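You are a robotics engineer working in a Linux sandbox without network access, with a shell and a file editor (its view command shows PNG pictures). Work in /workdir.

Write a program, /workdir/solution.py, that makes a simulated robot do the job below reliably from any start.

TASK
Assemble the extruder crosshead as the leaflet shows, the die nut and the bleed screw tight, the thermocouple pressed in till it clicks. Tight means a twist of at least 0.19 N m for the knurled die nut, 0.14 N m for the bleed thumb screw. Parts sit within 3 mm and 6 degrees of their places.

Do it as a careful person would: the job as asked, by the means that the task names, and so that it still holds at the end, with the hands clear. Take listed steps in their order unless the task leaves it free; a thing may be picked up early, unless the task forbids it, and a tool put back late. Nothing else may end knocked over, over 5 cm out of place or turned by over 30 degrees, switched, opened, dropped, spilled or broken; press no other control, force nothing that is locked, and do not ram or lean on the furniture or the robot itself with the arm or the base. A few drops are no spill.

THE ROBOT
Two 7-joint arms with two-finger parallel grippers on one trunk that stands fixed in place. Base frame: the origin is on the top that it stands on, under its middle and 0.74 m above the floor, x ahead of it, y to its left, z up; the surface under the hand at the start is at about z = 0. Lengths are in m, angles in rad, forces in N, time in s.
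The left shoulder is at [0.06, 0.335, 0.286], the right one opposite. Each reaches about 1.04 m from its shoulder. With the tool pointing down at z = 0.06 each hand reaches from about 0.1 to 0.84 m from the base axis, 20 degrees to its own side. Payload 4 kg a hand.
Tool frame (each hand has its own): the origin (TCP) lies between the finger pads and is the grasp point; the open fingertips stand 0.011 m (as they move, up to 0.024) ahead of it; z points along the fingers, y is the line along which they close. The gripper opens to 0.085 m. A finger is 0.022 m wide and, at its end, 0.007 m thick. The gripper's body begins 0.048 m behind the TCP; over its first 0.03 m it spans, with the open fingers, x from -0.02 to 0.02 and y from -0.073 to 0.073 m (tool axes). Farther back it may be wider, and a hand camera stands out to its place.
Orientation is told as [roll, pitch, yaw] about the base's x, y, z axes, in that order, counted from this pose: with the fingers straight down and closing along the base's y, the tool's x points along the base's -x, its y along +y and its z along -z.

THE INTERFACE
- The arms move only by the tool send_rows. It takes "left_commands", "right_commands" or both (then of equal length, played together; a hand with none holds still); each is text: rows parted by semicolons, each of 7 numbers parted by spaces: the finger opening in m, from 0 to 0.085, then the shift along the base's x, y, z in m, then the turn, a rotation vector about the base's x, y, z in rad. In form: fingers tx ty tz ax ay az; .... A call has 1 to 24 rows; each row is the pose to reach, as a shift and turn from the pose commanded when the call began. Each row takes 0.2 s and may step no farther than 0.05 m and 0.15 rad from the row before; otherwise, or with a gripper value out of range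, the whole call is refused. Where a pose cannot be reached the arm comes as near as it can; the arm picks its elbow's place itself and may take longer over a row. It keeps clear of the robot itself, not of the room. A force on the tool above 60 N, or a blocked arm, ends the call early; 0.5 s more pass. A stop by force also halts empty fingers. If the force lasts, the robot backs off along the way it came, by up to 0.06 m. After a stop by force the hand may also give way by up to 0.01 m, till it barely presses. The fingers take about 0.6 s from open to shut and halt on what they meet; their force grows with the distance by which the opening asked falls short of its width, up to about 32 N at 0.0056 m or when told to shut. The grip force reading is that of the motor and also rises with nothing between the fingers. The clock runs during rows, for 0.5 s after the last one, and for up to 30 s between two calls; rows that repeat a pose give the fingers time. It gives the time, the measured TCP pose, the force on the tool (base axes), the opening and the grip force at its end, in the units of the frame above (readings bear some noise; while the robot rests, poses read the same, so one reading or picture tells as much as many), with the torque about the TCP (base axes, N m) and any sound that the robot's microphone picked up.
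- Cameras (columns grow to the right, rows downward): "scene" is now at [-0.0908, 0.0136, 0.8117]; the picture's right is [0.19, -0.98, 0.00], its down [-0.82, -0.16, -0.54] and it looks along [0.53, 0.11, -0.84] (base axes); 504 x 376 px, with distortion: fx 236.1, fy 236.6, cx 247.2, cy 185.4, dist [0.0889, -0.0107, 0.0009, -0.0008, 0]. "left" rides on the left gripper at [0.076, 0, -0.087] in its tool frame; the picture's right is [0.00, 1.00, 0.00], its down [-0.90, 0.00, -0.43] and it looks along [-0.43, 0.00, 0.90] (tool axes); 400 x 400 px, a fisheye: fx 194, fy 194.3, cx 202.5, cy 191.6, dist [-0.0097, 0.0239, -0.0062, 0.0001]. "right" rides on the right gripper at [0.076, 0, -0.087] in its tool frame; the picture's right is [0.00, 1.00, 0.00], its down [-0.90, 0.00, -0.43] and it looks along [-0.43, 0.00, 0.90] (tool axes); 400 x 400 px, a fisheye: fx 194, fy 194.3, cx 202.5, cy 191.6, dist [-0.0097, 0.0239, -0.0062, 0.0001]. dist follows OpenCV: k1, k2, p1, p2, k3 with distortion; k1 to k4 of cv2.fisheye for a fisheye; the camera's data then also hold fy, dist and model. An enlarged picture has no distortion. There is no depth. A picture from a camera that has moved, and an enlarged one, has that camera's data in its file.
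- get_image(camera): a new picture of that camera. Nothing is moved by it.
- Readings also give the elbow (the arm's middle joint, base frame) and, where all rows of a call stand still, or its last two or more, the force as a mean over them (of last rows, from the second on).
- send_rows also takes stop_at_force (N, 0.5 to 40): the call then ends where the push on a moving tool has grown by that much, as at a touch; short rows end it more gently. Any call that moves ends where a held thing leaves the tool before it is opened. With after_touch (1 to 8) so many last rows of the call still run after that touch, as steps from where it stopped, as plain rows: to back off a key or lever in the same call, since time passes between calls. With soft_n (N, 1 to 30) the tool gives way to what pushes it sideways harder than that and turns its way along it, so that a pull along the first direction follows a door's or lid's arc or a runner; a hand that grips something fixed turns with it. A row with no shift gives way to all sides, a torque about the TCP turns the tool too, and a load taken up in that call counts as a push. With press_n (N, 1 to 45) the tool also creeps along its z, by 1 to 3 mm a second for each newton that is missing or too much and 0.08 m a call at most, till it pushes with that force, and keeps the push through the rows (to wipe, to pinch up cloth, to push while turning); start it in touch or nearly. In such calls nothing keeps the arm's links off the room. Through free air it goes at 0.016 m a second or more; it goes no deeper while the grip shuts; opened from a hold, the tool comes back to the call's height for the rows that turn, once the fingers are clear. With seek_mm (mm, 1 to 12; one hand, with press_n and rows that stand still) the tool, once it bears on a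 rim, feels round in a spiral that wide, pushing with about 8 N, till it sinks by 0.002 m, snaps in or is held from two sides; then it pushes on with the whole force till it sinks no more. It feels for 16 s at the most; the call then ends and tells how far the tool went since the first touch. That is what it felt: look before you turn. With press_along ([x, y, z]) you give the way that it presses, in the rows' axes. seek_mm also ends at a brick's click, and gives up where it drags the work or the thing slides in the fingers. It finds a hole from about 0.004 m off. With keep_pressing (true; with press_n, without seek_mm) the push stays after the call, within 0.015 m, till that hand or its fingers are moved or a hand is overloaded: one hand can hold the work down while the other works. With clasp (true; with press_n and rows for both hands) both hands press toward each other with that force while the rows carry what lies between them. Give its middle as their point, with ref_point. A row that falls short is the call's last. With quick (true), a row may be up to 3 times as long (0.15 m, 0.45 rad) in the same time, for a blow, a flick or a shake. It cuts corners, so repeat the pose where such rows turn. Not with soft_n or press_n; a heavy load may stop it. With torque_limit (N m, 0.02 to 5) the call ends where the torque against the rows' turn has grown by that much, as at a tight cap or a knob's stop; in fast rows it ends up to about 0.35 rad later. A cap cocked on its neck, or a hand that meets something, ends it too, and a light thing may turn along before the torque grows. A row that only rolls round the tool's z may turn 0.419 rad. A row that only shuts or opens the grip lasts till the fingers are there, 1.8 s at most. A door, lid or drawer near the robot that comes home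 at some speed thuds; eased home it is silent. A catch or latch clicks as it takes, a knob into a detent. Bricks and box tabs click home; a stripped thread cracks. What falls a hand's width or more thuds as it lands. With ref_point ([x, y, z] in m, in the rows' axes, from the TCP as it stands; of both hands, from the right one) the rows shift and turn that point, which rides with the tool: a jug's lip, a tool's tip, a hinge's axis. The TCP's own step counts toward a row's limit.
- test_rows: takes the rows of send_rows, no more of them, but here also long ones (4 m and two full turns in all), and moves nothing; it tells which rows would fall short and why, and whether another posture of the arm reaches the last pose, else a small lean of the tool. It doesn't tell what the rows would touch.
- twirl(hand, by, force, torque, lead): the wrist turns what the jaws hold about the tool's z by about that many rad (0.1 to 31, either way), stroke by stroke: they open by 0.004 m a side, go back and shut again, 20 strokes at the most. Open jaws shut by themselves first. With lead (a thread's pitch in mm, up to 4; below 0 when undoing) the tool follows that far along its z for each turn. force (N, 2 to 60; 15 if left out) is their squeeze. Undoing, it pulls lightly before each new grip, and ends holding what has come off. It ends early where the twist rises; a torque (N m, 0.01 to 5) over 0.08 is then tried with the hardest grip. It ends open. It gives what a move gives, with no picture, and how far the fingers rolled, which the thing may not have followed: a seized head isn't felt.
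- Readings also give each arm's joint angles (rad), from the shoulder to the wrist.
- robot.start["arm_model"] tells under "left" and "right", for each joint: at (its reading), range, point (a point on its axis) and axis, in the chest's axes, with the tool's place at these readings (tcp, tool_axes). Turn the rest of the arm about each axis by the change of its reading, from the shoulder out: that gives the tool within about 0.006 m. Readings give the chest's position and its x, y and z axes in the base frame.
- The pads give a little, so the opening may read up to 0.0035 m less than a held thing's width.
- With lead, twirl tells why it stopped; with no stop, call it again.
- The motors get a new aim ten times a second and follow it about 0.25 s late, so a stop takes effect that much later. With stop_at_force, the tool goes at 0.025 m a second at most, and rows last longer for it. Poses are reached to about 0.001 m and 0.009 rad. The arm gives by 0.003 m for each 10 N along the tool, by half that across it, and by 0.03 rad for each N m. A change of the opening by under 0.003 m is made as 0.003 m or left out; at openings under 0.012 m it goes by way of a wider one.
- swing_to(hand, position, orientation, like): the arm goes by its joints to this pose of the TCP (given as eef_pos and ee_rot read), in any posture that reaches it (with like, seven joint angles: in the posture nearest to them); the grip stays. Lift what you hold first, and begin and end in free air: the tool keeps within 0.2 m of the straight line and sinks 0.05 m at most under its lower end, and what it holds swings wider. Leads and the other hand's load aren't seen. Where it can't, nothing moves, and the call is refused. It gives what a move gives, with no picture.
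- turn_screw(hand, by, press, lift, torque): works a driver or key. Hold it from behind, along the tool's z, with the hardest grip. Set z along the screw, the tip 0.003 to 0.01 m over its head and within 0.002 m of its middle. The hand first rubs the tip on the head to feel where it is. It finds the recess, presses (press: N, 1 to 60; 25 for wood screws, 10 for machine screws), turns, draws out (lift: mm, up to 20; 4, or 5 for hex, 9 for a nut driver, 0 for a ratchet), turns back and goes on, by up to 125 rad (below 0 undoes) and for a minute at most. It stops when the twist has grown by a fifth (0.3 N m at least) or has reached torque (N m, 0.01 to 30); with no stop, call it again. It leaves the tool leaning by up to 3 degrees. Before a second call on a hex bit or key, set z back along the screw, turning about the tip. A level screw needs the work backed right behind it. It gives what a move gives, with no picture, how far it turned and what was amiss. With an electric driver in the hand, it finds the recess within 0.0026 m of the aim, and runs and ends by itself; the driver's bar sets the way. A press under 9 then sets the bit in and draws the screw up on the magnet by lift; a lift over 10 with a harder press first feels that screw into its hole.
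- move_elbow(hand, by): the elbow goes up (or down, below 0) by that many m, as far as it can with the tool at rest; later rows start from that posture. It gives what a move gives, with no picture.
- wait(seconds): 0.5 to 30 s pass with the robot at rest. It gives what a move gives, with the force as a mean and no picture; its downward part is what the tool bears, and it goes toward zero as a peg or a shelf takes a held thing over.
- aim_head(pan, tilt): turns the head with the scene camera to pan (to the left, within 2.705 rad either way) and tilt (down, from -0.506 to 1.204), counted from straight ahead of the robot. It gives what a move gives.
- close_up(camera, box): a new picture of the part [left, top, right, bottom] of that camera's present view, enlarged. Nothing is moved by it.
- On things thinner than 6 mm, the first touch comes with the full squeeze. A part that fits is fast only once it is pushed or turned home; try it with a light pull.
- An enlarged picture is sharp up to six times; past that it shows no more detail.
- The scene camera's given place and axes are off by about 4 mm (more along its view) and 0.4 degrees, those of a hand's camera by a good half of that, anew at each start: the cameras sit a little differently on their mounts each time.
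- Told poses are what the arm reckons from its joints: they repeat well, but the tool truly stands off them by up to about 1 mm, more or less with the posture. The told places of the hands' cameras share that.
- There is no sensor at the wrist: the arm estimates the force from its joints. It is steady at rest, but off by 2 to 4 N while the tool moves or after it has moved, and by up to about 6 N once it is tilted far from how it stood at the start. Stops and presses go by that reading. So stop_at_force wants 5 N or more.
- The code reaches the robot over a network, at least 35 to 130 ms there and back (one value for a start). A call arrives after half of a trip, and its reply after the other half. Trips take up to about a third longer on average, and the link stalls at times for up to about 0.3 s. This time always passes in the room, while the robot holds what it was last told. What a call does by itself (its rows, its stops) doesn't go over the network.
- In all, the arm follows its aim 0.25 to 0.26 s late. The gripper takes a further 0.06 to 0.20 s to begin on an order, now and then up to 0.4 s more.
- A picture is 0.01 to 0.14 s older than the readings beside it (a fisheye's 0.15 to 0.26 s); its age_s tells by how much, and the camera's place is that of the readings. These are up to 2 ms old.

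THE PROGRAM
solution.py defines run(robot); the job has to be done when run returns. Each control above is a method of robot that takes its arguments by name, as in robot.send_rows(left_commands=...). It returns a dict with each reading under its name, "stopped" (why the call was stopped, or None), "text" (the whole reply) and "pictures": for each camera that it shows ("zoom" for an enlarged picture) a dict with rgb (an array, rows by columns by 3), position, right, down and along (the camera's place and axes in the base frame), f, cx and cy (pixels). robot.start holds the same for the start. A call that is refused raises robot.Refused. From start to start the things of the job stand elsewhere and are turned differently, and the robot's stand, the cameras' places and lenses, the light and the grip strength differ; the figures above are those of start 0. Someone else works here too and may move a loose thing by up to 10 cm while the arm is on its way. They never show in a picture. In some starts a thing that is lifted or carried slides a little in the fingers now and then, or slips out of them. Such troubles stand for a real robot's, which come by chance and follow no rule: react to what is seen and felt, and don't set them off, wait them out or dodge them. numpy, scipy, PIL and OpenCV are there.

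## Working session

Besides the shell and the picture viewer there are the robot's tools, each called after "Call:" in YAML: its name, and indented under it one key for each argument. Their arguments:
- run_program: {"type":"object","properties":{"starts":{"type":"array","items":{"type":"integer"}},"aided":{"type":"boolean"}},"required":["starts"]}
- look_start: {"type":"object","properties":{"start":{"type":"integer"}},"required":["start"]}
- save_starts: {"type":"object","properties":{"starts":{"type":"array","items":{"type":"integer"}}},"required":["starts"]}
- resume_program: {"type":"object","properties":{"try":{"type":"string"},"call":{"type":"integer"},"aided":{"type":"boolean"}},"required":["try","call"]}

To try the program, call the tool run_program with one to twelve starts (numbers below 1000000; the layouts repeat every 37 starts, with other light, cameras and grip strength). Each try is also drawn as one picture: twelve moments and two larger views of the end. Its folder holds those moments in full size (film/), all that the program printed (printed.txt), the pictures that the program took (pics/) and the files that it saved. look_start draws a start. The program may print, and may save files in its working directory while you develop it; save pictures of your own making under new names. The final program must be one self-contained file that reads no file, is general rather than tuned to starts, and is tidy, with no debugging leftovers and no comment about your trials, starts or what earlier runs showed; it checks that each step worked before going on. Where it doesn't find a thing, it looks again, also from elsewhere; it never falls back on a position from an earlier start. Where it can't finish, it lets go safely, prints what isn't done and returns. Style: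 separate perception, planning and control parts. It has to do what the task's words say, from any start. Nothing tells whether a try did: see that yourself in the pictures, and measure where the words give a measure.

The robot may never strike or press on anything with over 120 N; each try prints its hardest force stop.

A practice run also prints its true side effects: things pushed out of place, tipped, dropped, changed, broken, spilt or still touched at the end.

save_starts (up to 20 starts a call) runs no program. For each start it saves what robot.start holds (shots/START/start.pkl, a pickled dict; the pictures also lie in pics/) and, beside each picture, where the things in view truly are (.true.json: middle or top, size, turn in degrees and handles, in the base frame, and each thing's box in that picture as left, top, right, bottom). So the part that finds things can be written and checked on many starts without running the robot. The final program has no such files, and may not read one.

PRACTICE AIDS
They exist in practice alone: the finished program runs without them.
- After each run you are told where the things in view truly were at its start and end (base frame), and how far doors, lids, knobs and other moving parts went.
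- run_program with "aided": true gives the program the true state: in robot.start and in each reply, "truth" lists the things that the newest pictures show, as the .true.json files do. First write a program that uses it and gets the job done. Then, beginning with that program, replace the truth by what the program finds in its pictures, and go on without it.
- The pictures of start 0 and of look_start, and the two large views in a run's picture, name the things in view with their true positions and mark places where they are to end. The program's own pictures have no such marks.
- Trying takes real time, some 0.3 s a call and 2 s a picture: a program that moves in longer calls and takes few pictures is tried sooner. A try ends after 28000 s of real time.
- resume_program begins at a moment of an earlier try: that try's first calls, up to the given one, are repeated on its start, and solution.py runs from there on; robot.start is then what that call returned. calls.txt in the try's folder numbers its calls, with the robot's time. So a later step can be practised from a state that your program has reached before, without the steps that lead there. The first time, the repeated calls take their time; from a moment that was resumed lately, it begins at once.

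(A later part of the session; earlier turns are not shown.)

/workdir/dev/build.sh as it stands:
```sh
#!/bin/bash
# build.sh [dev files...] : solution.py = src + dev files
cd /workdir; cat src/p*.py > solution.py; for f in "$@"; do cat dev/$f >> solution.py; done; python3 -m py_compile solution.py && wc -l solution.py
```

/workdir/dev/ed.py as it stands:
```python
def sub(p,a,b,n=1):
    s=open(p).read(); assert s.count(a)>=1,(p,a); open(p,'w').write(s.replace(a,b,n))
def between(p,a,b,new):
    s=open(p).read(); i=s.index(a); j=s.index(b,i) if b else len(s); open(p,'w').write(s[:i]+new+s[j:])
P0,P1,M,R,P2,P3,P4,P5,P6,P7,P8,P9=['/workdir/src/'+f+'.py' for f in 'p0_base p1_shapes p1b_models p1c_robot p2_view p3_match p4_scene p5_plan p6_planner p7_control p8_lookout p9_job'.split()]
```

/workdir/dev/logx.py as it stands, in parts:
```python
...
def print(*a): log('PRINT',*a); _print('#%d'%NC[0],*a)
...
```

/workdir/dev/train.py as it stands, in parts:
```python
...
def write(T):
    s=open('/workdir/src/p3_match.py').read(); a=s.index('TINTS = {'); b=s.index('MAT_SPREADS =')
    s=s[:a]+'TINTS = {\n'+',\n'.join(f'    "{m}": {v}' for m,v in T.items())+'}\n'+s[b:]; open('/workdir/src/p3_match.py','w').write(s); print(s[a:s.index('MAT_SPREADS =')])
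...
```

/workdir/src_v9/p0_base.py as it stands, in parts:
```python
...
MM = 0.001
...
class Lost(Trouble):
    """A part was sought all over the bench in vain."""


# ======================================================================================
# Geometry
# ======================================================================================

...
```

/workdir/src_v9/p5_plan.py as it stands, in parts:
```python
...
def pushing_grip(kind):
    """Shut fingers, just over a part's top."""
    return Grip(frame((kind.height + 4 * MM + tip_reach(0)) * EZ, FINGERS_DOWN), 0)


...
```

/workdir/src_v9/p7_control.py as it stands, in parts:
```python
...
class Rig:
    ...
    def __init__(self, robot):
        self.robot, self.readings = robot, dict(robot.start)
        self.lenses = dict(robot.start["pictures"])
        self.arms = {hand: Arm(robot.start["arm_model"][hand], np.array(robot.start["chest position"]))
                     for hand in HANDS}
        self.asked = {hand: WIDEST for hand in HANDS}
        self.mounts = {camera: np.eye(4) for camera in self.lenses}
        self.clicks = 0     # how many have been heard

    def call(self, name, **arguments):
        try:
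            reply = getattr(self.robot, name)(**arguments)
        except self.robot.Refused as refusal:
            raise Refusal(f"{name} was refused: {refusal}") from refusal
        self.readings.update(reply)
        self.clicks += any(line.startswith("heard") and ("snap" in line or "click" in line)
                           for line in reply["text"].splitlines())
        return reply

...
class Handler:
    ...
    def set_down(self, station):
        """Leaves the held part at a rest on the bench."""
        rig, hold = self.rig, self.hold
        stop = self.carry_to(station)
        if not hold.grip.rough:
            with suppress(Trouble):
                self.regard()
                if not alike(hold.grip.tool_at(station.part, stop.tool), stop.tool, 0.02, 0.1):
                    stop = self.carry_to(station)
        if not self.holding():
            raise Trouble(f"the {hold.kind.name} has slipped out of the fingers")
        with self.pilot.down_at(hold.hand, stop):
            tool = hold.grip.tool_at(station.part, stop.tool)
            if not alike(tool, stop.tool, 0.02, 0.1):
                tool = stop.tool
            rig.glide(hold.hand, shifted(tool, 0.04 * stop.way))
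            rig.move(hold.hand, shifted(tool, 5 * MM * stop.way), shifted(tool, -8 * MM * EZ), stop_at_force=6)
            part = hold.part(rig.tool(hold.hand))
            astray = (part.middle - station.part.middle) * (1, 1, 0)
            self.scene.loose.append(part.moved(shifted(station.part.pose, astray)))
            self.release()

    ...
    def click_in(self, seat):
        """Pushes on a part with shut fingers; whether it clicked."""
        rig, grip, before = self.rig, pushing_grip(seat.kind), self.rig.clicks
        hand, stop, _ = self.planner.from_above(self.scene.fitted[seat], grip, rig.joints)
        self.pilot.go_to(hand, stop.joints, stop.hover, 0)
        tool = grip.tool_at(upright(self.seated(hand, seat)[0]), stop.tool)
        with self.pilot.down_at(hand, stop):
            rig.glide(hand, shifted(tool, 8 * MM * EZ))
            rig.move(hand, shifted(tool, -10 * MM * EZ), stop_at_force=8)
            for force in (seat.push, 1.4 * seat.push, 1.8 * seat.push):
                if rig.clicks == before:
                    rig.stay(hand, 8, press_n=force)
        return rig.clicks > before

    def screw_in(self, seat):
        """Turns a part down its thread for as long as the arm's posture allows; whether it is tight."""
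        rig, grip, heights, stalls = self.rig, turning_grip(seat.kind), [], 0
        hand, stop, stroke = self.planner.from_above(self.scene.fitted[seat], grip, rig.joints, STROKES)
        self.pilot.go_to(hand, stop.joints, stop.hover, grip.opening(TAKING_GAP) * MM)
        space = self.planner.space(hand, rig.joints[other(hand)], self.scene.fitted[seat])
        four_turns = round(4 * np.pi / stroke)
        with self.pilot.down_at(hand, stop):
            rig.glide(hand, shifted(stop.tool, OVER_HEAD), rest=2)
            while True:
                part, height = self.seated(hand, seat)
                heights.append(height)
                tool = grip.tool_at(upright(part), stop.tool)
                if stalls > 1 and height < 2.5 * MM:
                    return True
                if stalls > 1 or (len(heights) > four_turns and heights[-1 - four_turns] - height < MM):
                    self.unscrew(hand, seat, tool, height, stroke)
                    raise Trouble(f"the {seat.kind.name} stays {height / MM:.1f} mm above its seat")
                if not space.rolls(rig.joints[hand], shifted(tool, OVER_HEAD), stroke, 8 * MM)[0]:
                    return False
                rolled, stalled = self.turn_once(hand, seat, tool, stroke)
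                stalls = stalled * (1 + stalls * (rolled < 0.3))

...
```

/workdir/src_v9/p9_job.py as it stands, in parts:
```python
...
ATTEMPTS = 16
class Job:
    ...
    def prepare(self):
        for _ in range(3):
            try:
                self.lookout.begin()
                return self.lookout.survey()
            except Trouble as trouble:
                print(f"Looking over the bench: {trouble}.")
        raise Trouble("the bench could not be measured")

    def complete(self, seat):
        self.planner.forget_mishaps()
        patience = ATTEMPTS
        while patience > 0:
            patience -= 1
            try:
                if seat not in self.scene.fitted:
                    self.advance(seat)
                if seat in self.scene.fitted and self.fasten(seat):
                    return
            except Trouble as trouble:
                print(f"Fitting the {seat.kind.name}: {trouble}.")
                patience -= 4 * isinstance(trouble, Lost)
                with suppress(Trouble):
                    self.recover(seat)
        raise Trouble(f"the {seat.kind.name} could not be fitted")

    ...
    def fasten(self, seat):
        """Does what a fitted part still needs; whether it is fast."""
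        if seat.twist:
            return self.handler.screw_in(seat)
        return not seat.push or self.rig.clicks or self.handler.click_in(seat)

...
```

```bash
cd /workdir; grep -l "STRIP" runs/*/log.txt | head; for f in $(grep -l "STRIP" runs/*/log.txt | head -2); do grep -A40 "STRIP" $f | grep "STRIP\|twirl\||\|seated" | cut -c1-200 | head -60; done
```

```text
runs/013_start21/log.txt
runs/013_start4/log.txt
STRIP die nut 0.405
    measure_seated 0.1s die nut [ 0.  -0.1 -0.1]/[0.2 0.1 0. ] sup 0.94
  #475 1110.2 twirl l {'by': 3.141592653589793, 'force': 15, 'torque': 0.405, 'lead': 2} [540.   50.  133.7] w68.0 F [-1.7 -1.5 -1.2] q [ 0.69  0.74  0.3   1.35 -0.22  1.08 -1.15]
      | fingers rolled: 0.017
      | strokes: 2
      | stopped: the twist at the wrist rose to the torque asked for
    measure_seated 0.1s die nut [ 0.  -0.1 -0.3]/[0.2 0.1 0. ] sup 0.95
  #480 1130.3 twirl l {'by': 3.141592653589793, 'force': 15, 'torque': 0.405, 'lead': 2} [540.3  50.7 134.5] w68.0 F [-0.7 -0.8  0.5] q [ 0.68  0.74  0.28  1.36 -0.22  1.07 -1.17]
      | fingers rolled: 0.035
      | strokes: 2
      | stopped: the twist at the wrist rose to the torque asked for
    measure_seated 0.1s die nut [-0.  -0.1 -0.3]/[0.2 0.1 0. ] sup 0.96
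STRIP die nut 0.5940000000000001
    measure_seated 0.1s die nut [-0.  -0.1 -0.2]/[0.2 0.1 0. ] sup 0.95
  #489 1155.8 twirl l {'by': 3.141592653589793, 'force': 15, 'torque': 0.5940000000000001, 'lead': 2} [540.2  50.6 134.3] w68.4 F [ 0.  -1.1  0.6] q [ 0.67  0.74  0.26  1.35 -0.2   1.07 -1.16]
      | fingers rolled: 0.017
      | strokes: 2
      | stopped: the twist at the wrist rose to the torque asked for
    measure_seated 0.1s die nut [-0.  -0.1 -0.2]/[0.2 0.1 0. ] sup 0.97
  #494 1175.9 twirl l {'by': 3.141592653589793, 'force': 15, 'torque': 0.5940000000000001, 'lead': 2} [539.5  49.8 134.6] w68.4 F [-0.6 -1.2 -0.3] q [ 0.66  0.74  0.25  1.36 -0.19  1.07 -1.17]
      | fingers rolled: 0.017
      | strokes: 2
      | stopped: the twist at the wrist rose to the torque asked for
    measure_seated 0.1s die nut [-0.  -0.1 -0.1]/[0.2 0.1 0. ] sup 0.96
STRIP die nut 0.8640000000000001
    measure_seated 0.1s die nut [-0.  -0.1 -0.2]/[0.2 0.2 0. ] sup 0.94
  #503 1206.5 twirl l {'by': 3.141592653589793, 'force': 15, 'torque': 0.8640000000000001, 'lead': 2} [540.3  50.7 135.2] w68.0 F [-1.2 -1.3  0.1] q [ 0.43  0.74 -0.17  1.34  0.13  1.07  0.16]
      | fingers rolled: 1.518
      | strokes: 3
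      | stopped: the twist at the wrist rose to the torque asked for
    measure_seated 0.1s die nut [-0.  -0.1 -0.3]/[0.1 0.1 0. ] sup 0.96
  #508 1226.4 twirl l {'by': 3.141592653589793, 'force': 15, 'torque': 0.8640000000000001, 'lead': 2} [540.7  50.5 134. ] w68.0 F [-0.6 -1.1 -0.6] q [ 0.58  0.74  0.1   1.35 -0.08  1.06 -0.82]
      | fingers rolled: 0.646
      | strokes: 2
      | stopped: the twist at the wrist rose to the torque asked for
    measure_seated 0.1s die nut [-0.  -0.1 -0.2]/[0.2 0.1 0. ] sup 0.95
  #513 1247.4 twirl l {'by': 3.141592653589793, 'force': 15, 'torque': 0.8640000000000001, 'lead': 2} [539.8  50.3 134.3] w68.0 F [-0.4 -0.8 -0.1] q [ 0.58  0.73  0.1   1.35 -0.07  1.06 -0.82]
      | fingers rolled: 0.646
      | strokes: 2
      | stopped: the twist at the wrist rose to the torque asked for
    measure_seated 0.1s die nut [-0.  -0.1 -0. ]/[0.2 0.1 0. ] sup 0.96
  #518 1268.9 twirl l {'by': 3.141592653589793, 'force': 15, 'torque': 0.8640000000000001, 'lead': 2} [539.5  50.5 134.7] w67.6 F [-0.8 -0.6 -0.5] q [ 0.58  0.73  0.09  1.35 -0.07  1.06 -0.83]
      | fingers rolled: 0.646
      | strokes: 2
STRIPPED the die nut stays -0.4 mm above its seat
STRIP bleed screw 0.30000000000000004
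STRIPPED neither hand can get over the bleed screw
STRIP die nut 0.405
    measure_seated 0.1s die nut [-0.2  0.2 -0.6]/[-0.1 -0.2 -0. ] sup 0.85
  #449 1033.2 twirl r {'by': 3.141592653589793, 'force': 15, 'torque': 0.405, 'lead': 2} [539.9  49.9 134.9] w67.5 F [-1.1  1.1 -0.9] q [ 0.52  0.89 -0.33  1.07  0.27  1.22  1.37]
      | fingers rolled: 0.017
      | strokes: 2
      | stopped: the twist at the wrist rose to the torque asked for
    measure_seated 0.1s die nut [-0.2  0.2 -0.5]/[-0.1 -0.1  0. ] sup 0.82
  #454 1053.2 twirl r {'by': 3.141592653589793, 'force': 15, 'torque': 0.405, 'lead': 2} [540.8  48.5 133.4] w67.5 F [-0.5 -0.1 -1.8] q [ 0.51  0.9  -0.36  1.06  0.3   1.23  1.41]
      | fingers rolled: 0.017
      | strokes: 2
      | stopped: the twist at the wrist rose to the torque asked for
    measure_seated 0.1s die nut [-0.2  0.2 -0.5]/[-0.1 -0.2 -0. ] sup 0.83
STRIP die nut 0.5940000000000001
    measure_seated 0.1s die nut [-0.2  0.2 -0.7]/[-0.1 -0.2  0. ] sup 0.89
  #463 1079.8 twirl r {'by': 3.141592653589793, 'force': 15, 'torque': 0.5940000000000001, 'lead': 2} [539.8  49.3 133.4] w67.5 F [ 0.3  0.3 -0.7] q [ 0.52  0.89 -0.32  1.08  0.26  1.21  1.17]
      | fingers rolled: 0.262
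      | strokes: 2
      | stopped: the twist at the wrist rose to the torque asked for
    measure_seated 0.1s die nut [-0.2  0.2 -0.5]/[-0.1 -0.3  0. ] sup 0.84
  #468 1099.8 twirl r {'by': 3.141592653589793, 'force': 15, 'torque': 0.5940000000000001, 'lead': 2} [539.7  49.9 134.5] w67.5 F [-0.4  0.8 -0.7] q [ 0.5   0.9  -0.39  1.07  0.32  1.22  1.39]
      | fingers rolled: 0.0
      | strokes: 2
      | stopped: the twist at the wrist rose to the torque asked for
    measure_seated 0.1s die nut [-0.2  0.2 -0.6]/[-0.  -0.2  0. ] sup 0.85
STRIP die nut 0.8640000000000001
    measure_seated 0.1s die nut [-0.2  0.2 -0.7]/[-0.1 -0.2  0. ] sup 0.86
  #477 1126.8 twirl r {'by': 3.141592653589793, 'force': 15, 'torque': 0.8640000000000001, 'lead': 2} [539.7  50.3 133.6] w68.1 F [-0.3  0.9 -1. ] q [ 0.51  0.9  -0.34  1.08  0.27  1.22  1.16]
      | fingers rolled: 0.314
      | strokes: 2
      | stopped: the twist at the wrist rose to the torque asked for
    measure_seated 0.1s die nut [-0.2  0.2 -0.4]/[-0.  -0.2  0. ] sup 0.83
  #482 1147.9 twirl r {'by': 3.141592653589793, 'force': 15, 'torque': 0.8640000000000001, 'lead': 2} [539.8  49.1 134.5] w67.2 F [-0.1 -0.6 -0.7] q [ 0.52  0.89 -0.34  1.07  0.28  1.22  1.13]
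      | fingers rolled: 0.314
      | strokes: 2
      | stopped: the twist at the wrist rose to the torque asked for
    measure_seated 0.1s die nut [-0.2  0.2 -0.6]/[-0.  -0.2  0. ] sup 0.85
  #487 1169.9 twirl r {'by': 3.141592653589793, 'force': 15, 'torque': 0.8640000000000001, 'lead': 2} [539.7  49.9 134.8] w67.5 F [-0.1  0.  -1.7] q [ 0.56  0.87 -0.24  1.1   0.2   1.18  0.72]
      | fingers rolled: 0.82
      | strokes: 2
      | stopped: the twist at the wrist rose to the torque asked for
    measure_seated 0.1s die nut [-0.1  0.2 -0.6]/[-0.  -0.2  0. ] sup 0.85
  #492 1189.5 twirl r {'by': 3.141592653589793, 'force': 15, 'torque': 0.8640000000000001, 'lead': 2} [539.5  50.9 133.6] w68.1 F [-0.2  1.2 -0.9] q [ 0.51  0.9  -0.35  1.07  0.29  1.22  1.14]
      | fingers rolled: 0.175
      | strokes: 2
STRIP bleed screw 0.30000000000000004
    measure_seated 0.1s bleed screw [-0.  -0.   0.4]/[ 0.1 -0.1 -0. ] sup 0.80
  #502 1216.0 twirl r {'by': 3.141592653589793, 'force': 15, 'torque': 0.30000000000000004, 'lead': 1.35} [457.9  49.3  86.5] w38.4 F [-0.7  0.6 -1.7] q [ 0.53  0.84 -0.42  1.41  0.37  0.98  1.31]
      | fingers rolled: 0.0
      | strokes: 2
      | stopped: the twist at the wrist rose to the torque asked for
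    measure_seated 0.1s bleed screw [-0.  -0.   0.2]/[ 0.1 -0.  -0. ] sup 0.84
  #507 1235.8 twirl r {'by': 3.141592653589793, 'force': 15, 'torque': 0.30000000000000004, 'lead': 1.35} [457.8  49.9  86.5] w38.4 F [ 0.2  0.2 -1.6] q [ 0.52  0.84 -0.45  1.41  0.39  0.98  1.32]
      | fingers rolled: 0.0
      | strokes: 2
      | stopped: the twist at the wrist rose to the torque asked for
    measure_seated 0.0s bleed screw [-0.1 -0.   0.2]/[ 0.1 -0.1 -0. ] sup 0.84
STRIP bleed screw 0.44000000000000006
    measure_seated 0.0s bleed screw [-0.  -0.1  0.4]/[ 0.2 -0.1 -0. ] sup 0.81
  #516 1263.7 twirl r {'by': 3.141592653589793, 'force': 15, 'torque': 0.44000000000000006, 'lead': 1.35} [456.3  49.7  85.9] w38.1 F [-3.1 -0.3 -2.1] q [ 0.57  0.82 -0.34  1.42  0.3   0.96  0.88]
      | fingers rolled: 0.384
```

```bash
cd /workdir/dev; python3 - <<'EOF'
from ed import *
sub(P7,'''        self.clicks = 0     # how many have been heard
''','''        self.clicked = False    # whether a click has been heard in the present step
''')
sub(P7,'''        self.clicks += any(line.startswith("heard") and ("snap" in line or "click" in line)
                           for line in''','''        self.clicked |= any(line.startswith("heard") and ("snap" in line or "click" in line)
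                            for line in''')
sub(P7,"rig, grip, before = self.rig, pushing_grip(seat.kind), self.rig.clicks","rig, grip = self.rig, pushing_grip(seat.kind)")
sub(P7,"if rig.clicks == before:","if not rig.clicked:")
sub(P7,"return rig.clicks > before","return rig.clicked")
sub(P9,"self.rig.clicks or","self.rig.clicked or")
sub(P9,'''        patience = ATTEMPTS
''','''        self.rig.clicked, patience = False, ATTEMPTS
''')
sub(P7,'''                if stalls > 1 and height < 2.5 * MM:
                    return True
                if stalls > 1 or (len(heights) > four_turns and heights[-1 - four_turns] - height < MM):
                    self.unscrew''','''                if stalls > 2 or (len(heights) > four_turns and heights[-1 - four_turns] - height < MM):
                    if height < 2.5 * MM:
                        return stalls > 2
                    self.unscrew''')
sub(P7,"stalls = stalled * (1 + stalls * (rolled < 0.3))","stalls = stalls + 1 + (rolled < 0.3) if stalled else 0")
sub(P7,'''"""Turns a part down its thread for as long as the arm's posture allows; whether it is tight."""''','''"""Turns a part down its thread for as long as the arm's posture allows; whether it is tight. That takes
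        three stalls in a row at the full twist, and a stall in which the part hardly moved counts as two."""''')
sub(P0,'''    """A part was sought all over the bench in vain."""
''','''    """A part was sought all over the bench in vain."""


# After these a step is tried anew; a ValueError comes of a picture or a plan with nothing usable in it.
SETBACKS = (Trouble, ValueError)
''')
s=open(P9).read().replace("except Trouble as","except SETBACKS as").replace("suppress(Trouble)","suppress(*SETBACKS)"); open(P9,'w').write(s)
EOF
cat ../src/p1_shapes.py ../src/p1c_robot.py; grep -n "clicks" logx.py fake.py
```

```text
# ======================================================================================
# Models: solids
# ======================================================================================

MATERIALS = ("steel", "gunmetal", "black", "hole", "ceramic", "brass", "red", "yellow", "copper",
             "blue", "cream", "paper", "wall")
NEAR = 20 * MM  # what is nearer than this to an eye is its own housing, and hides nothing


class Block:
    """A box, given by its x, y and z ranges in mm."""

    def __init__(self, x, y, z, material="black", pose=np.eye(4)):
        ranges = np.array([x, y, z], float) * MM
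        self.pose = pose @ frame(ranges.mean(1))
        self.half = np.abs(ranges[:, 1] - ranges[:, 0]) / 2
        self.radius = np.linalg.norm(self.half)
        self.material = MATERIALS.index(material)

    def distance(self, points):
        x, y, z = (np.abs(points) - self.half).T
        outside = np.sqrt(np.maximum(x, 0) ** 2 + np.maximum(y, 0) ** 2 + np.maximum(z, 0) ** 2)
        return outside + np.minimum(np.maximum(np.maximum(x, y), z), 0)

    def hit(self, origins, rays):
        """Range, normal and material where each ray first meets the solid (range inf if it misses)."""
        step = 1 / np.where(np.abs(rays) < 1e-12, 1e-12, rays)
        enter = -origins * step - self.half * np.abs(step)
        near, far = enter.max(1), (enter + 2 * self.half * np.abs(step)).min(1)
        normals = -np.sign(rays) * (enter == near[:, None])
        ranges = np.where((near <= far) & (far > 0), np.maximum(near, 0), np.inf)
        return ranges, normals, np.full(len(rays), self.material)

    def edges(self, eye, spacing):
        """Points on the edges and the edges' directions there."""
        points, directions = [], []
        for along in range(3):
            count = int(2 * self.half[along] / spacing)
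            run = (np.arange(count) + 0.5) * 2 / max(count, 1) - 1
            for corner in ((-1, -1), (-1, 1), (1, -1), (1, 1)):
                points.append(np.roll(np.c_[run, np.tile(corner, (count, 1))], along, 1) * self.half)
                directions.append(np.tile(np.eye(3)[along], (count, 1)))
        return np.vstack(points), np.vstack(directions)

    def skin(self, spacing):
        """Points spread over the surface."""
        steps = [np.linspace(-1, 1, int(np.ceil(2 * h / spacing)) + 1) for h in self.half]
        grid = np.stack(np.meshgrid(*steps), -1).reshape(-1, 3)
        return grid[np.abs(grid).max(1) == 1] * self.half


class Lathed:
    """A solid of revolution about z. Its outline is a list of (r, z) in mm, running outward along
    the underside, up and back in; a material's name in the list holds for the faces after it."""

    def __init__(self, outline, pose=np.eye(4)):
        corners, materials, material = [], [], "black"
        for item in outline:
            if isinstance(item, str):
                material = item
            else:
                corners.append(item)
                materials.append(MATERIALS.index(material))
        corners = np.array(corners, float) * MM
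        middle = (corners[:, 1].min() + corners[:, 1].max()) / 2
        self.pose = pose @ frame((0, 0, middle))
        self.corners = corners - (0, middle)
        self.materials = np.array(materials[1:])
        self.runs = np.diff(self.corners, axis=0)
        self.normals = unit(self.runs)[:, ::-1] * (1, -1)
        self.offsets = (self.normals * self.corners[:-1]).sum(1)
        self.radius, self.half = np.linalg.norm(self.corners, axis=1).max(), self.corners.max(0)[[0, 0, 1]]

    def distance(self, points):
        r, z = np.hypot(points[:, 0], points[:, 1]), points[:, 2]
        (r0, z0), (dr, dz) = self.corners[:-1].T[..., None], self.runs.T[..., None]
        share = np.clip(((r - r0) * dr + (z - z0) * dz) / (dr * dr + dz * dz), 0, 1)
        gap = np.sqrt(((r - r0 - share * dr) ** 2 + (z - z0 - share * dz) ** 2).min(0))
        crossed = ((z0 > z) != (z0 + dz > z)) & (r < r0 + (z - z0) * dr / np.where(dz == 0, 1, dz))
        return np.where(crossed.sum(0) % 2, -gap, gap)

    def hit(self, origins, rays):
        (a, b), (r0, z0), (dr, dz) = self.normals.T, self.corners[:-1].T, self.runs.T
        (ox, oy, oz), (dx, dy, dh) = origins.T[..., None], rays.T[..., None]
        height = self.offsets - b * oz
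        qa = a * a * (dx * dx + dy * dy) - (b * dh) ** 2
        qb = a * a * (ox * dx + oy * dy) + b * dh * height
        qc = a * a * (ox * ox + oy * oy) - height ** 2
        root = np.sqrt(np.maximum(qb * qb - qa * qc, 0))
        t = (np.stack([root, -root]) - qb) / np.where(np.abs(qa) < 1e-12, 1e-12, qa)
        r, z = np.hypot(ox + t * dx, oy + t * dy), oz + t * dh
        share = ((r - r0) * dr + (z - z0) * dz) / (dr * dr + dz * dz)
        on_face = (t > 0) & (share >= 0) & (share <= 1) & (np.abs(a * r + b * z - self.offsets) < 1e-6)
        t = np.where(on_face, t, np.inf).min(0)
        face, ranges = t.argmin(1), t.min(1)
        outward = unit((origins + np.minimum(ranges, 10)[:, None] * rays)[:, :2])
        return ranges, np.c_[outward * a[face, None], b[face]], self.materials[face]

    def edges(self, eye, spacing):
        """Points on the rims and on the outline as seen from the eye, and their directions."""
        points, directions = [], []
        for r, z in np.unique(self.corners[self.corners[:, 0] > 0], axis=0):
            angles = np.linspace(0, 2 * np.pi, max(12, int(2 * np.pi * r / spacing)), endpoint=False)
            points.append(np.c_[r * np.cos(angles), r * np.sin(angles), np.full(len(angles), z)])
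            directions.append(np.c_[-np.sin(angles), np.cos(angles), 0 * angles])
        aside, bearing = np.hypot(eye[0], eye[1]), np.arctan2(eye[1], eye[0])
        for start, run, (a, b), offset in zip(self.corners, self.runs, self.normals, self.offsets):
            count = int(np.linalg.norm(run) / spacing)
            if count and a * aside > abs(offset - b * eye[2]):
                r, z = (start + (np.arange(count)[:, None] + 0.5) / count * run).T
                for angle in bearing + np.arccos((offset - b * eye[2]) / (a * aside)) * np.array([-1, 1]):
                    side = np.array([np.cos(angle), np.sin(angle), 0])
                    points.append(r[:, None] * side + z[:, None] * EZ)
                    directions.append(np.tile(unit(run[0] * side + run[1] * EZ), (count, 1)))
        return np.vstack(points), np.vstack(directions)

    def skin(self, spacing):
        rings = [start + share * run for start, run in zip(self.corners, self.runs)
                 for share in np.linspace(0, 1, int(np.ceil(np.linalg.norm(run) / spacing)), endpoint=False)]
        return np.array([(r * np.cos(angle), r * np.sin(angle), z) for r, z in rings
                         for angle in np.linspace(0, 2 * np.pi, max(6, int(7 * r / spacing)), endpoint=False)])


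def rod(radius, bottom, top, material="black", at=(0, 0, 0), axes=np.eye(3)):
    """A plain cylinder, in mm."""
    outline = [material, (0, bottom), (radius, bottom), (radius, top), (0, top)]
    return Lathed(outline, frame(np.array(at) * MM, axes))


def spot(radius, at, material="hole", axes=np.eye(3)):
    """A round mark on a face, such as the mouth of a hole, in mm."""
    return Lathed([material, (radius, 0.02), (0, 0.02)], frame(np.array(at) * MM, axes))


class Shape:
    """A rigid union of solids. Nothing can be made out against one that is printed all over."""

    def __init__(self, *solids, printed=False):
        self.solids, self.printed = solids, printed
        middles = np.array([solid.pose[:3, 3] for solid in solids])
        self.middle = (middles.min(0) + middles.max(0)) / 2
        self.radius = max(np.linalg.norm(m - self.middle) + solid.radius for m, solid in zip(middles, solids))

    def hit(self, origins, rays):
        origins = np.broadcast_to(origins, rays.shape)
        ranges, normals, materials = np.full(len(rays), np.inf), np.zeros_like(rays), np.full(len(rays), -1)
        for solid in self.solids:
            toward = solid.pose[:3, 3] - origins
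            near = np.flatnonzero(dot(toward, toward) - dot(toward, rays) ** 2 < solid.radius ** 2)
            if len(near):
                t, normal, material = solid.hit(local(solid.pose, origins[near]), rays[near] @ solid.pose[:3, :3])
                first = t < ranges[near]
                near = near[first]
                ranges[near], materials[near] = t[first], material[first]
                normals[near] = normal[first] @ solid.pose[:3, :3].T
        return ranges, normals, materials

    def edges(self, eye, spacing):
        found = [(solid.pose, *solid.edges(local(solid.pose, eye), spacing)) for solid in self.solids]
        return (np.vstack([placed(pose, points) for pose, points, _ in found]),
                np.vstack([directions @ pose[:3, :3].T for pose, _, directions in found]))

    @lru_cache(maxsize=None)
    def skin(self, spacing):
        return np.vstack([placed(solid.pose, solid.skin(spacing)) for solid in self.solids])


@dataclass(eq=False)
class Body:
    """A shape somewhere in the base frame."""
    shape: Shape
    pose: np.ndarray
    floor = 0.0     # the height of the surface on or in which it stands

    @property
    def middle(self):
        return placed(self.pose, self.shape.middle)

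    def moved(self, pose):
        return replace(self, pose=pose)

    def skin(self, spacing):
        return placed(self.pose, self.shape.skin(spacing))

    def hit(self, eye, rays):
        """Range, normal and material where each ray from the eye meets the body."""
        ranges, normals, materials = self.shape.hit(local(self.pose, eye + NEAR * rays), rays @ self.pose[:3, :3])
        return ranges + NEAR, normals @ self.pose[:3, :3].T, materials

    def hides(self, points, eye):
        """Whether the body stands between each point and the eye."""
        points, eye = local(self.pose, points), local(self.pose, eye)
        rays = unit(eye - points)
        return self.shape.hit(points + 0.4 * MM * rays, rays)[0] < np.linalg.norm(eye - points, axis=1) - NEAR


class Obstacles:
    """Bodies, each grown by a margin, set up for asking how far many points are from all of them."""

    def __init__(self, bodies, margins=0.0):
        self.solids = [(solid, body.pose @ solid.pose, margin)
                       for body, margin in zip(bodies, np.broadcast_to(margins, len(bodies)))
                       for solid in body.shape.solids if solid.half.min() > 0.1 * MM]
        self.middles = np.array([pose[:3, 3] for _, pose, _ in self.solids])
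        self.halves = np.array([np.abs(pose[:3, :3]) @ solid.half + margin for solid, pose, margin in self.solids])

    def distance(self, points, within):
        """Signed distances, capped at `within`."""
        flat = points.reshape(-1, 3)
        columns, gaps = np.ascontiguousarray(flat.T), np.full(len(flat), float(within))
        lows, highs = self.middles - self.halves - within, self.middles + self.halves + within
        around = (lows < columns.max(1, initial=-np.inf)) & (highs > columns.min(1, initial=np.inf))
        for k in np.flatnonzero(around.all(1)):
            near = np.flatnonzero((columns[2] < highs[k, 2]) & (columns[1] > lows[k, 1]) & (columns[1] < highs[k, 1])
                                  & (columns[2] > lows[k, 2]) & (columns[0] > lows[k, 0]) & (columns[0] < highs[k, 0]))
            if len(near):
                solid, pose, margin = self.solids[k]
                gaps[near] = np.minimum(gaps[near], solid.distance(local(pose, flat[near])) - margin)
        return gaps.reshape(points.shape[:-1])


# ======================================================================================
# Models: the robot (sizes in mm)
# ======================================================================================

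FINGERS_DOWN = np.diag([-1.0, 1.0, -1.0])
HAND_CAMERA = frame((0.076, 0, -0.087), np.c_[EY, (-0.902, 0, -0.432), (-0.432, 0, 0.902)])
PAD_LENGTH, PAD_WIDTH, WIDEST = 37.5 * MM, 22 * MM, 85 * MM

TRUNK = Body(Shape(
    rod(50, 0, 42),
    Block((-45, 40), (-34, 34), (42, 90)),
    Block((-79, 72), (-31, 31), (88, 104)),
    rod(33, 74, 106, at=(-79, 0, 0)),
    rod(21, 106, 122, at=(-79, 0, 0)),
    Block((-30, 16), (-22, 22), (0, 640), pose=frame((0, 0, 0.1), turn(EY, -0.19)))), np.eye(4))
BUMP = Shape(rod(35, -160, -40))     # what stands for an unknown obstacle, in the frame of the hand that met it
HEAD = Body(Shape(rod(90, 700, 930, at=(-115, 0, 0))), np.eye(4))


def tip_reach(width):
    """How far the fingertips stand ahead of the TCP at an opening."""
    return np.sqrt((57 * MM) ** 2 - (width / 2 - 5.2 * MM) ** 2) - 32.7 * MM


@lru_cache(maxsize=None)
def hand_shape(opening_mm):
    """The gripper with its camera, in the tool frame."""
    half, tip = opening_mm / 2, tip_reach(opening_mm * MM) / MM
    link = np.array([0, 54 - half - 16, -80 - tip + 44])
    lean = frame(np.array([0, half + 16, tip - 44]) * MM, turn(EX, np.arctan2(-link[1], link[2])))
    fingers = [solid for side in (frame(), frame(axes=turn(EZ, np.pi))) for solid in (
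        Block((-11, 11), (half, half + 6.5), (tip - 37.5, tip), pose=side),
        Block((-11, 11), (half + 6.5, half + 14), (tip - 44, tip - 6), pose=side),
        Block((-18, 18), (-14, 14), (-2, np.linalg.norm(link) + 12), pose=side @ lean))]
    return Shape(*fingers, Block((-20, 20), (-42, 42), (-100, -48)), rod(38, -200, -100),
                 Block((-56, -30), (-17, 17), (-122, -84)), Block((36, 100), (-14, 14), (-120, -90)),
                 Block((0, 80), (-45, 45), (-175, -133)))


@lru_cache(maxsize=None)
def hand_points(opening_mm):
    """Points on the gripper's surface, closest together on the fingers."""
    return np.vstack([placed(solid.pose, solid.skin(8 * MM if k in (0, 1, 3, 4) else 19 * MM))
                      for k, solid in enumerate(hand_shape(opening_mm).solids)])


@lru_cache(maxsize=None)
def hand_corners(shut_mm, open_mm):
    """The foremost corners of the pads as they grip, and of the open gripper's pieces."""
    blocks = [*hand_shape(shut_mm).solids[0:4:3], *hand_shape(open_mm).solids]
    return np.vstack([placed(block.pose, block.half * np.array([(x, y, -1 if block.pose[2, 2] < 0 else 1)
                                                                for x in (-1, 1) for y in (-1, 1)]))
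                      for block in blocks if isinstance(block, Block)])


class Arm:
    """The kinematics of one arm, and its links as chains of balls."""
    # Each ball: the two points of the chain that it lies between, how far along, and its radius.
    BALLS = ([(1, 3, share, 0.058) for share in (0.15, 0.3, 0.45, 0.6, 0.75, 0.88)] + [(3, 5, 0, 0.072)]
             + [(3, 5, share, 0.05) for share in (0.2, 0.4, 0.6, 0.8)] + [(5, 7, 0, 0.06), (5, 7, 0.17, 0.05),
                                                                           (5, 7, 0.33, 0.042)])
    RADII = np.array([ball[3] for ball in BALLS])
    SWIVELS = np.radians([0, -20, 20, -40, 40, -60, 60, -80, 80])

    def __init__(self, model, chest):
        self.low, self.high = np.array(model["range"]).T
        points = np.array([*model["point"], model["tcp"]]) + chest
        axes, tool = np.array(model["axis"]), np.array(model["tool_axes"]).T
        for j in range(6, -1, -1):
            back = turn(unit(axes[j]), -model["at"][j])
            points[j + 1:] = points[j] + (points[j + 1:] - points[j]) @ back.T
            axes[j + 1:], tool = axes[j + 1:] @ back.T, back @ tool
        self.points, self.axes, self.tool = points, np.round(axes), tool
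        self.shoulder = np.array([*points[0, :2], points[1, 2]])
        self.upper, self.fore, self.hand = np.diff(points[[1, 3, 5, 7], 2])
        self.column = Body(Shape(rod(48, 0, 160), rod(64, 160, 345)), frame(self.shoulder * (1, 1, 0)))

    def forward(self, joints):
        """For each posture: the joints' places followed by the TCP's, the tool's axes, the joints' axes."""
        joints = np.atleast_2d(joints)
        rotation = np.tile(np.eye(3), (len(joints), 1, 1))
        places, axes = np.tile(self.points, (len(joints), 1, 1)), np.empty((len(joints), 7, 3))
        for j in range(7):
            axes[:, j] = rotation @ self.axes[j]
            rotation = rotation @ turn(self.axes[j], joints[:, j])
            places[:, j + 1] = places[:, j] + rotation @ (self.points[j + 1] - self.points[j])
        return places, rotation @ self.tool, axes

    def tool_pose(self, joints):
        places, rotation, _ = self.forward(joints)
        return frame(places[0, 7], rotation[0])

    def balls(self, places):
        return np.stack([places[:, a] + share * (places[:, b] - places[:, a]) for a, b, share, _ in self.BALLS], 1)

    def bodies(self, joints, opening, tool=None):
        """The whole arm: its column, which is broad along the shoulder's axis, its links, and its hand
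        at the tool's pose, if that is known better than from the joints."""
        places, rotation, axes = self.forward(joints)
        foot, across = self.shoulder * (1, 1, 0) / MM, axes[0, 1]
        column = [rod(48, 0, 160, at=foot), *(rod(48, 160, 335, at=foot + side * across) for side in (-17, 17))]
        ends = (self.shoulder, places[0, 3], places[0, 5], places[0, 5] + 0.12 * rotation[0, :, 2])
        links = [rod(radius, begin, np.linalg.norm(b - a) / MM + over, at=a / MM, axes=axes_along(b - a))
                 for a, b, radius, begin, over in zip(ends, ends[1:], (60, 56, 48), (45, -50, -50), (55, 45, 0))]
        return [Body(Shape(*column), np.eye(4)), Body(Shape(*links), np.eye(4)),
                Body(hand_shape(round(opening / MM)), frame(places[0, 7], rotation[0]) if tool is None else tool)]

    def follow(self, joints, poses, steps=5):
        """The postures that the given ones slide into to reach the poses, and whether each got there."""
        joints = np.array(np.atleast_2d(joints), float)
        for _ in range(steps):
            places, rotation, axes = self.forward(joints)
            error = np.c_[poses[..., :3, 3] - places[:, 7],
                          Rotation.from_matrix(poses[..., :3, :3] @ rotation.transpose(0, 2, 1)).as_rotvec()]
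            slopes = np.concatenate([np.cross(axes, places[:, 7:] - places[:, :7]), axes], 2)
            damped = slopes.transpose(0, 2, 1) @ slopes + 1e-5 * np.eye(6)
            step = (slopes @ np.linalg.solve(damped, error[..., None]))[..., 0]
            joints += step / np.maximum(1, np.abs(step).max(1) / 0.4)[:, None]
        return joints, (np.linalg.norm(error, axis=1) < 0.002) & self.comfortable(joints)

    def strides(self, start, end):
        """A swing cut into pieces along each of which the tool keeps near the straight line."""
        path = self.forward(np.linspace(start, end, 9))[0][:, 7]
        astray = np.linalg.norm(path - np.linspace(path[0], path[-1], 9), axis=1).max()
        if astray < 0.15 and path[:, 2].min() > path[[0, -1], 2].min() - 0.03:
            return [end]
        return self.strides(start, (start + end) / 2) + self.strides((start + end) / 2, end)

    def comfortable(self, joints):
        """Whether each posture keeps off the joints' limits and off a straight elbow."""
        return ((joints > self.low + 0.09) & (joints < self.high - 0.09)).all(-1) & (joints[..., 3] > 0.3)

    def postures(self, poses):
        """Postures that nearly reach a stack of poses, with the elbow swivelled out of its highest
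        place by various angles. Returns each one's pose number, joints and swivel."""
        number, swivel = (grid.ravel() for grid in np.meshgrid(np.arange(len(poses)), self.SWIVELS))
        span = poses[number, :3, 3] - self.hand * poses[number, :3, 2] - self.shoulder
        cosine = ((span * span).sum(1) - self.upper ** 2 - self.fore ** 2) / (2 * self.upper * self.fore)
        bend, span = np.arccos(np.clip(cosine, -1, 1)), unit(span)
        up = unit(EZ - span * span[:, 2:])
        out = np.cos(swivel)[:, None] * up + np.sin(swivel)[:, None] * np.cross(span, up)
        lift = np.arctan2(self.fore * np.sin(bend), self.upper + self.fore * cosine)[:, None]
        z, y = np.cos(lift) * span + np.sin(lift) * out, np.cross(out, span)
        upper = np.stack([np.cross(y, z), y, z], 2)
        wrist = (upper @ turn(EY, bend)).transpose(0, 2, 1) @ poses[number, :3, :3] @ self.tool.T

        def euler(m, s):
            return np.c_[np.arctan2(s * m[:, 1, 2], s * m[:, 0, 2]), s * np.arccos(np.clip(m[:, 2, 2], -1, 1)),
                         np.arctan2(s * m[:, 2, 1], -s * m[:, 2, 0])]

        joints = np.vstack([np.c_[euler(upper, s), bend, euler(wrist, t)]
                            for s in (1, -1) for t in (1, -1)]) * self.axes.sum(1)
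        keep = self.comfortable(joints)
        return np.tile(number, 4)[keep], joints[keep], np.tile(swivel, 4)[keep]
```

```bash
cd /workdir/dev; export OMP_NUM_THREADS=1 OPENBLAS_NUM_THREADS=1; python3 - <<'EOF'
from ed import *
sub(P9,'''    except SETBACKS as trouble:
        print(f"Stopped''','''    except Exception as trouble:
        print(f"Stopped''')
EOF
cd ..; dev/build.sh logx.py; cd dev; timeout 500 python3 fake.py 8 2>&1 | grep "PRINT\|=====\|cpu\|Error\|Trace" | tail -20; cd ..; dev/build.sh; awk 'length>120' solution.py; python3 -m pyflakes solution.py 2>&1 | head; grep -n "open(\|pickle\|truth\|start0\|TODO\|debug" solution.py; cp -r src src_v10; md5sum solution.py; tail -22 solution.py
```

```text
2723 solution.py
===== cartridge heater #48 cpu 19s mem 215MB
===== cartridge heater #68 cpu 25s mem 215MB
===== cartridge heater #87 cpu 29s mem 216MB
===== cartridge heater #106 cpu 33s mem 216MB
===== screen slide #129 cpu 38s mem 216MB
===== thermocouple #150 cpu 43s mem 216MB
===== bleed screw #194 cpu 54s mem 216MB
===== flow cartridge #231 cpu 63s mem 216MB
===== guide tip #252 cpu 69s mem 244MB
===== die cup #291 cpu 81s mem 244MB
===== extrusion die #312 cpu 98s mem 244MB
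===== thrust ring #331 cpu 103s mem 244MB
===== die nut #352 cpu 112s mem 244MB
cpu 126s mem 244MB
2633 solution.py
python3.13: No module named pyflakes
d1cdbb82de00854a8c4d08bee97fe3fd  solution.py
    def leave(self):
        """Lets go of what is held and takes the hands clear."""
        with suppress(*SETBACKS):
            self.handler.put_aside()
        for hand in (self.pilot.at_work, other(self.pilot.at_work)):
            with suppress(*SETBACKS):
                self.pilot.park(hand)


def run(robot):
    rig, job, steps = Rig(robot), None, list(SEATS)
    try:
        job = Job(rig, find_bench(rig))
        job.prepare()
        while steps:
            job.complete(steps[0])
            steps.pop(0)
    except Exception as trouble:
        print(f"Stopped: {trouble}. Not done: {', '.join(seat.kind.name for seat in steps)}.")
    finally:
        if job:
            job.leave()
```

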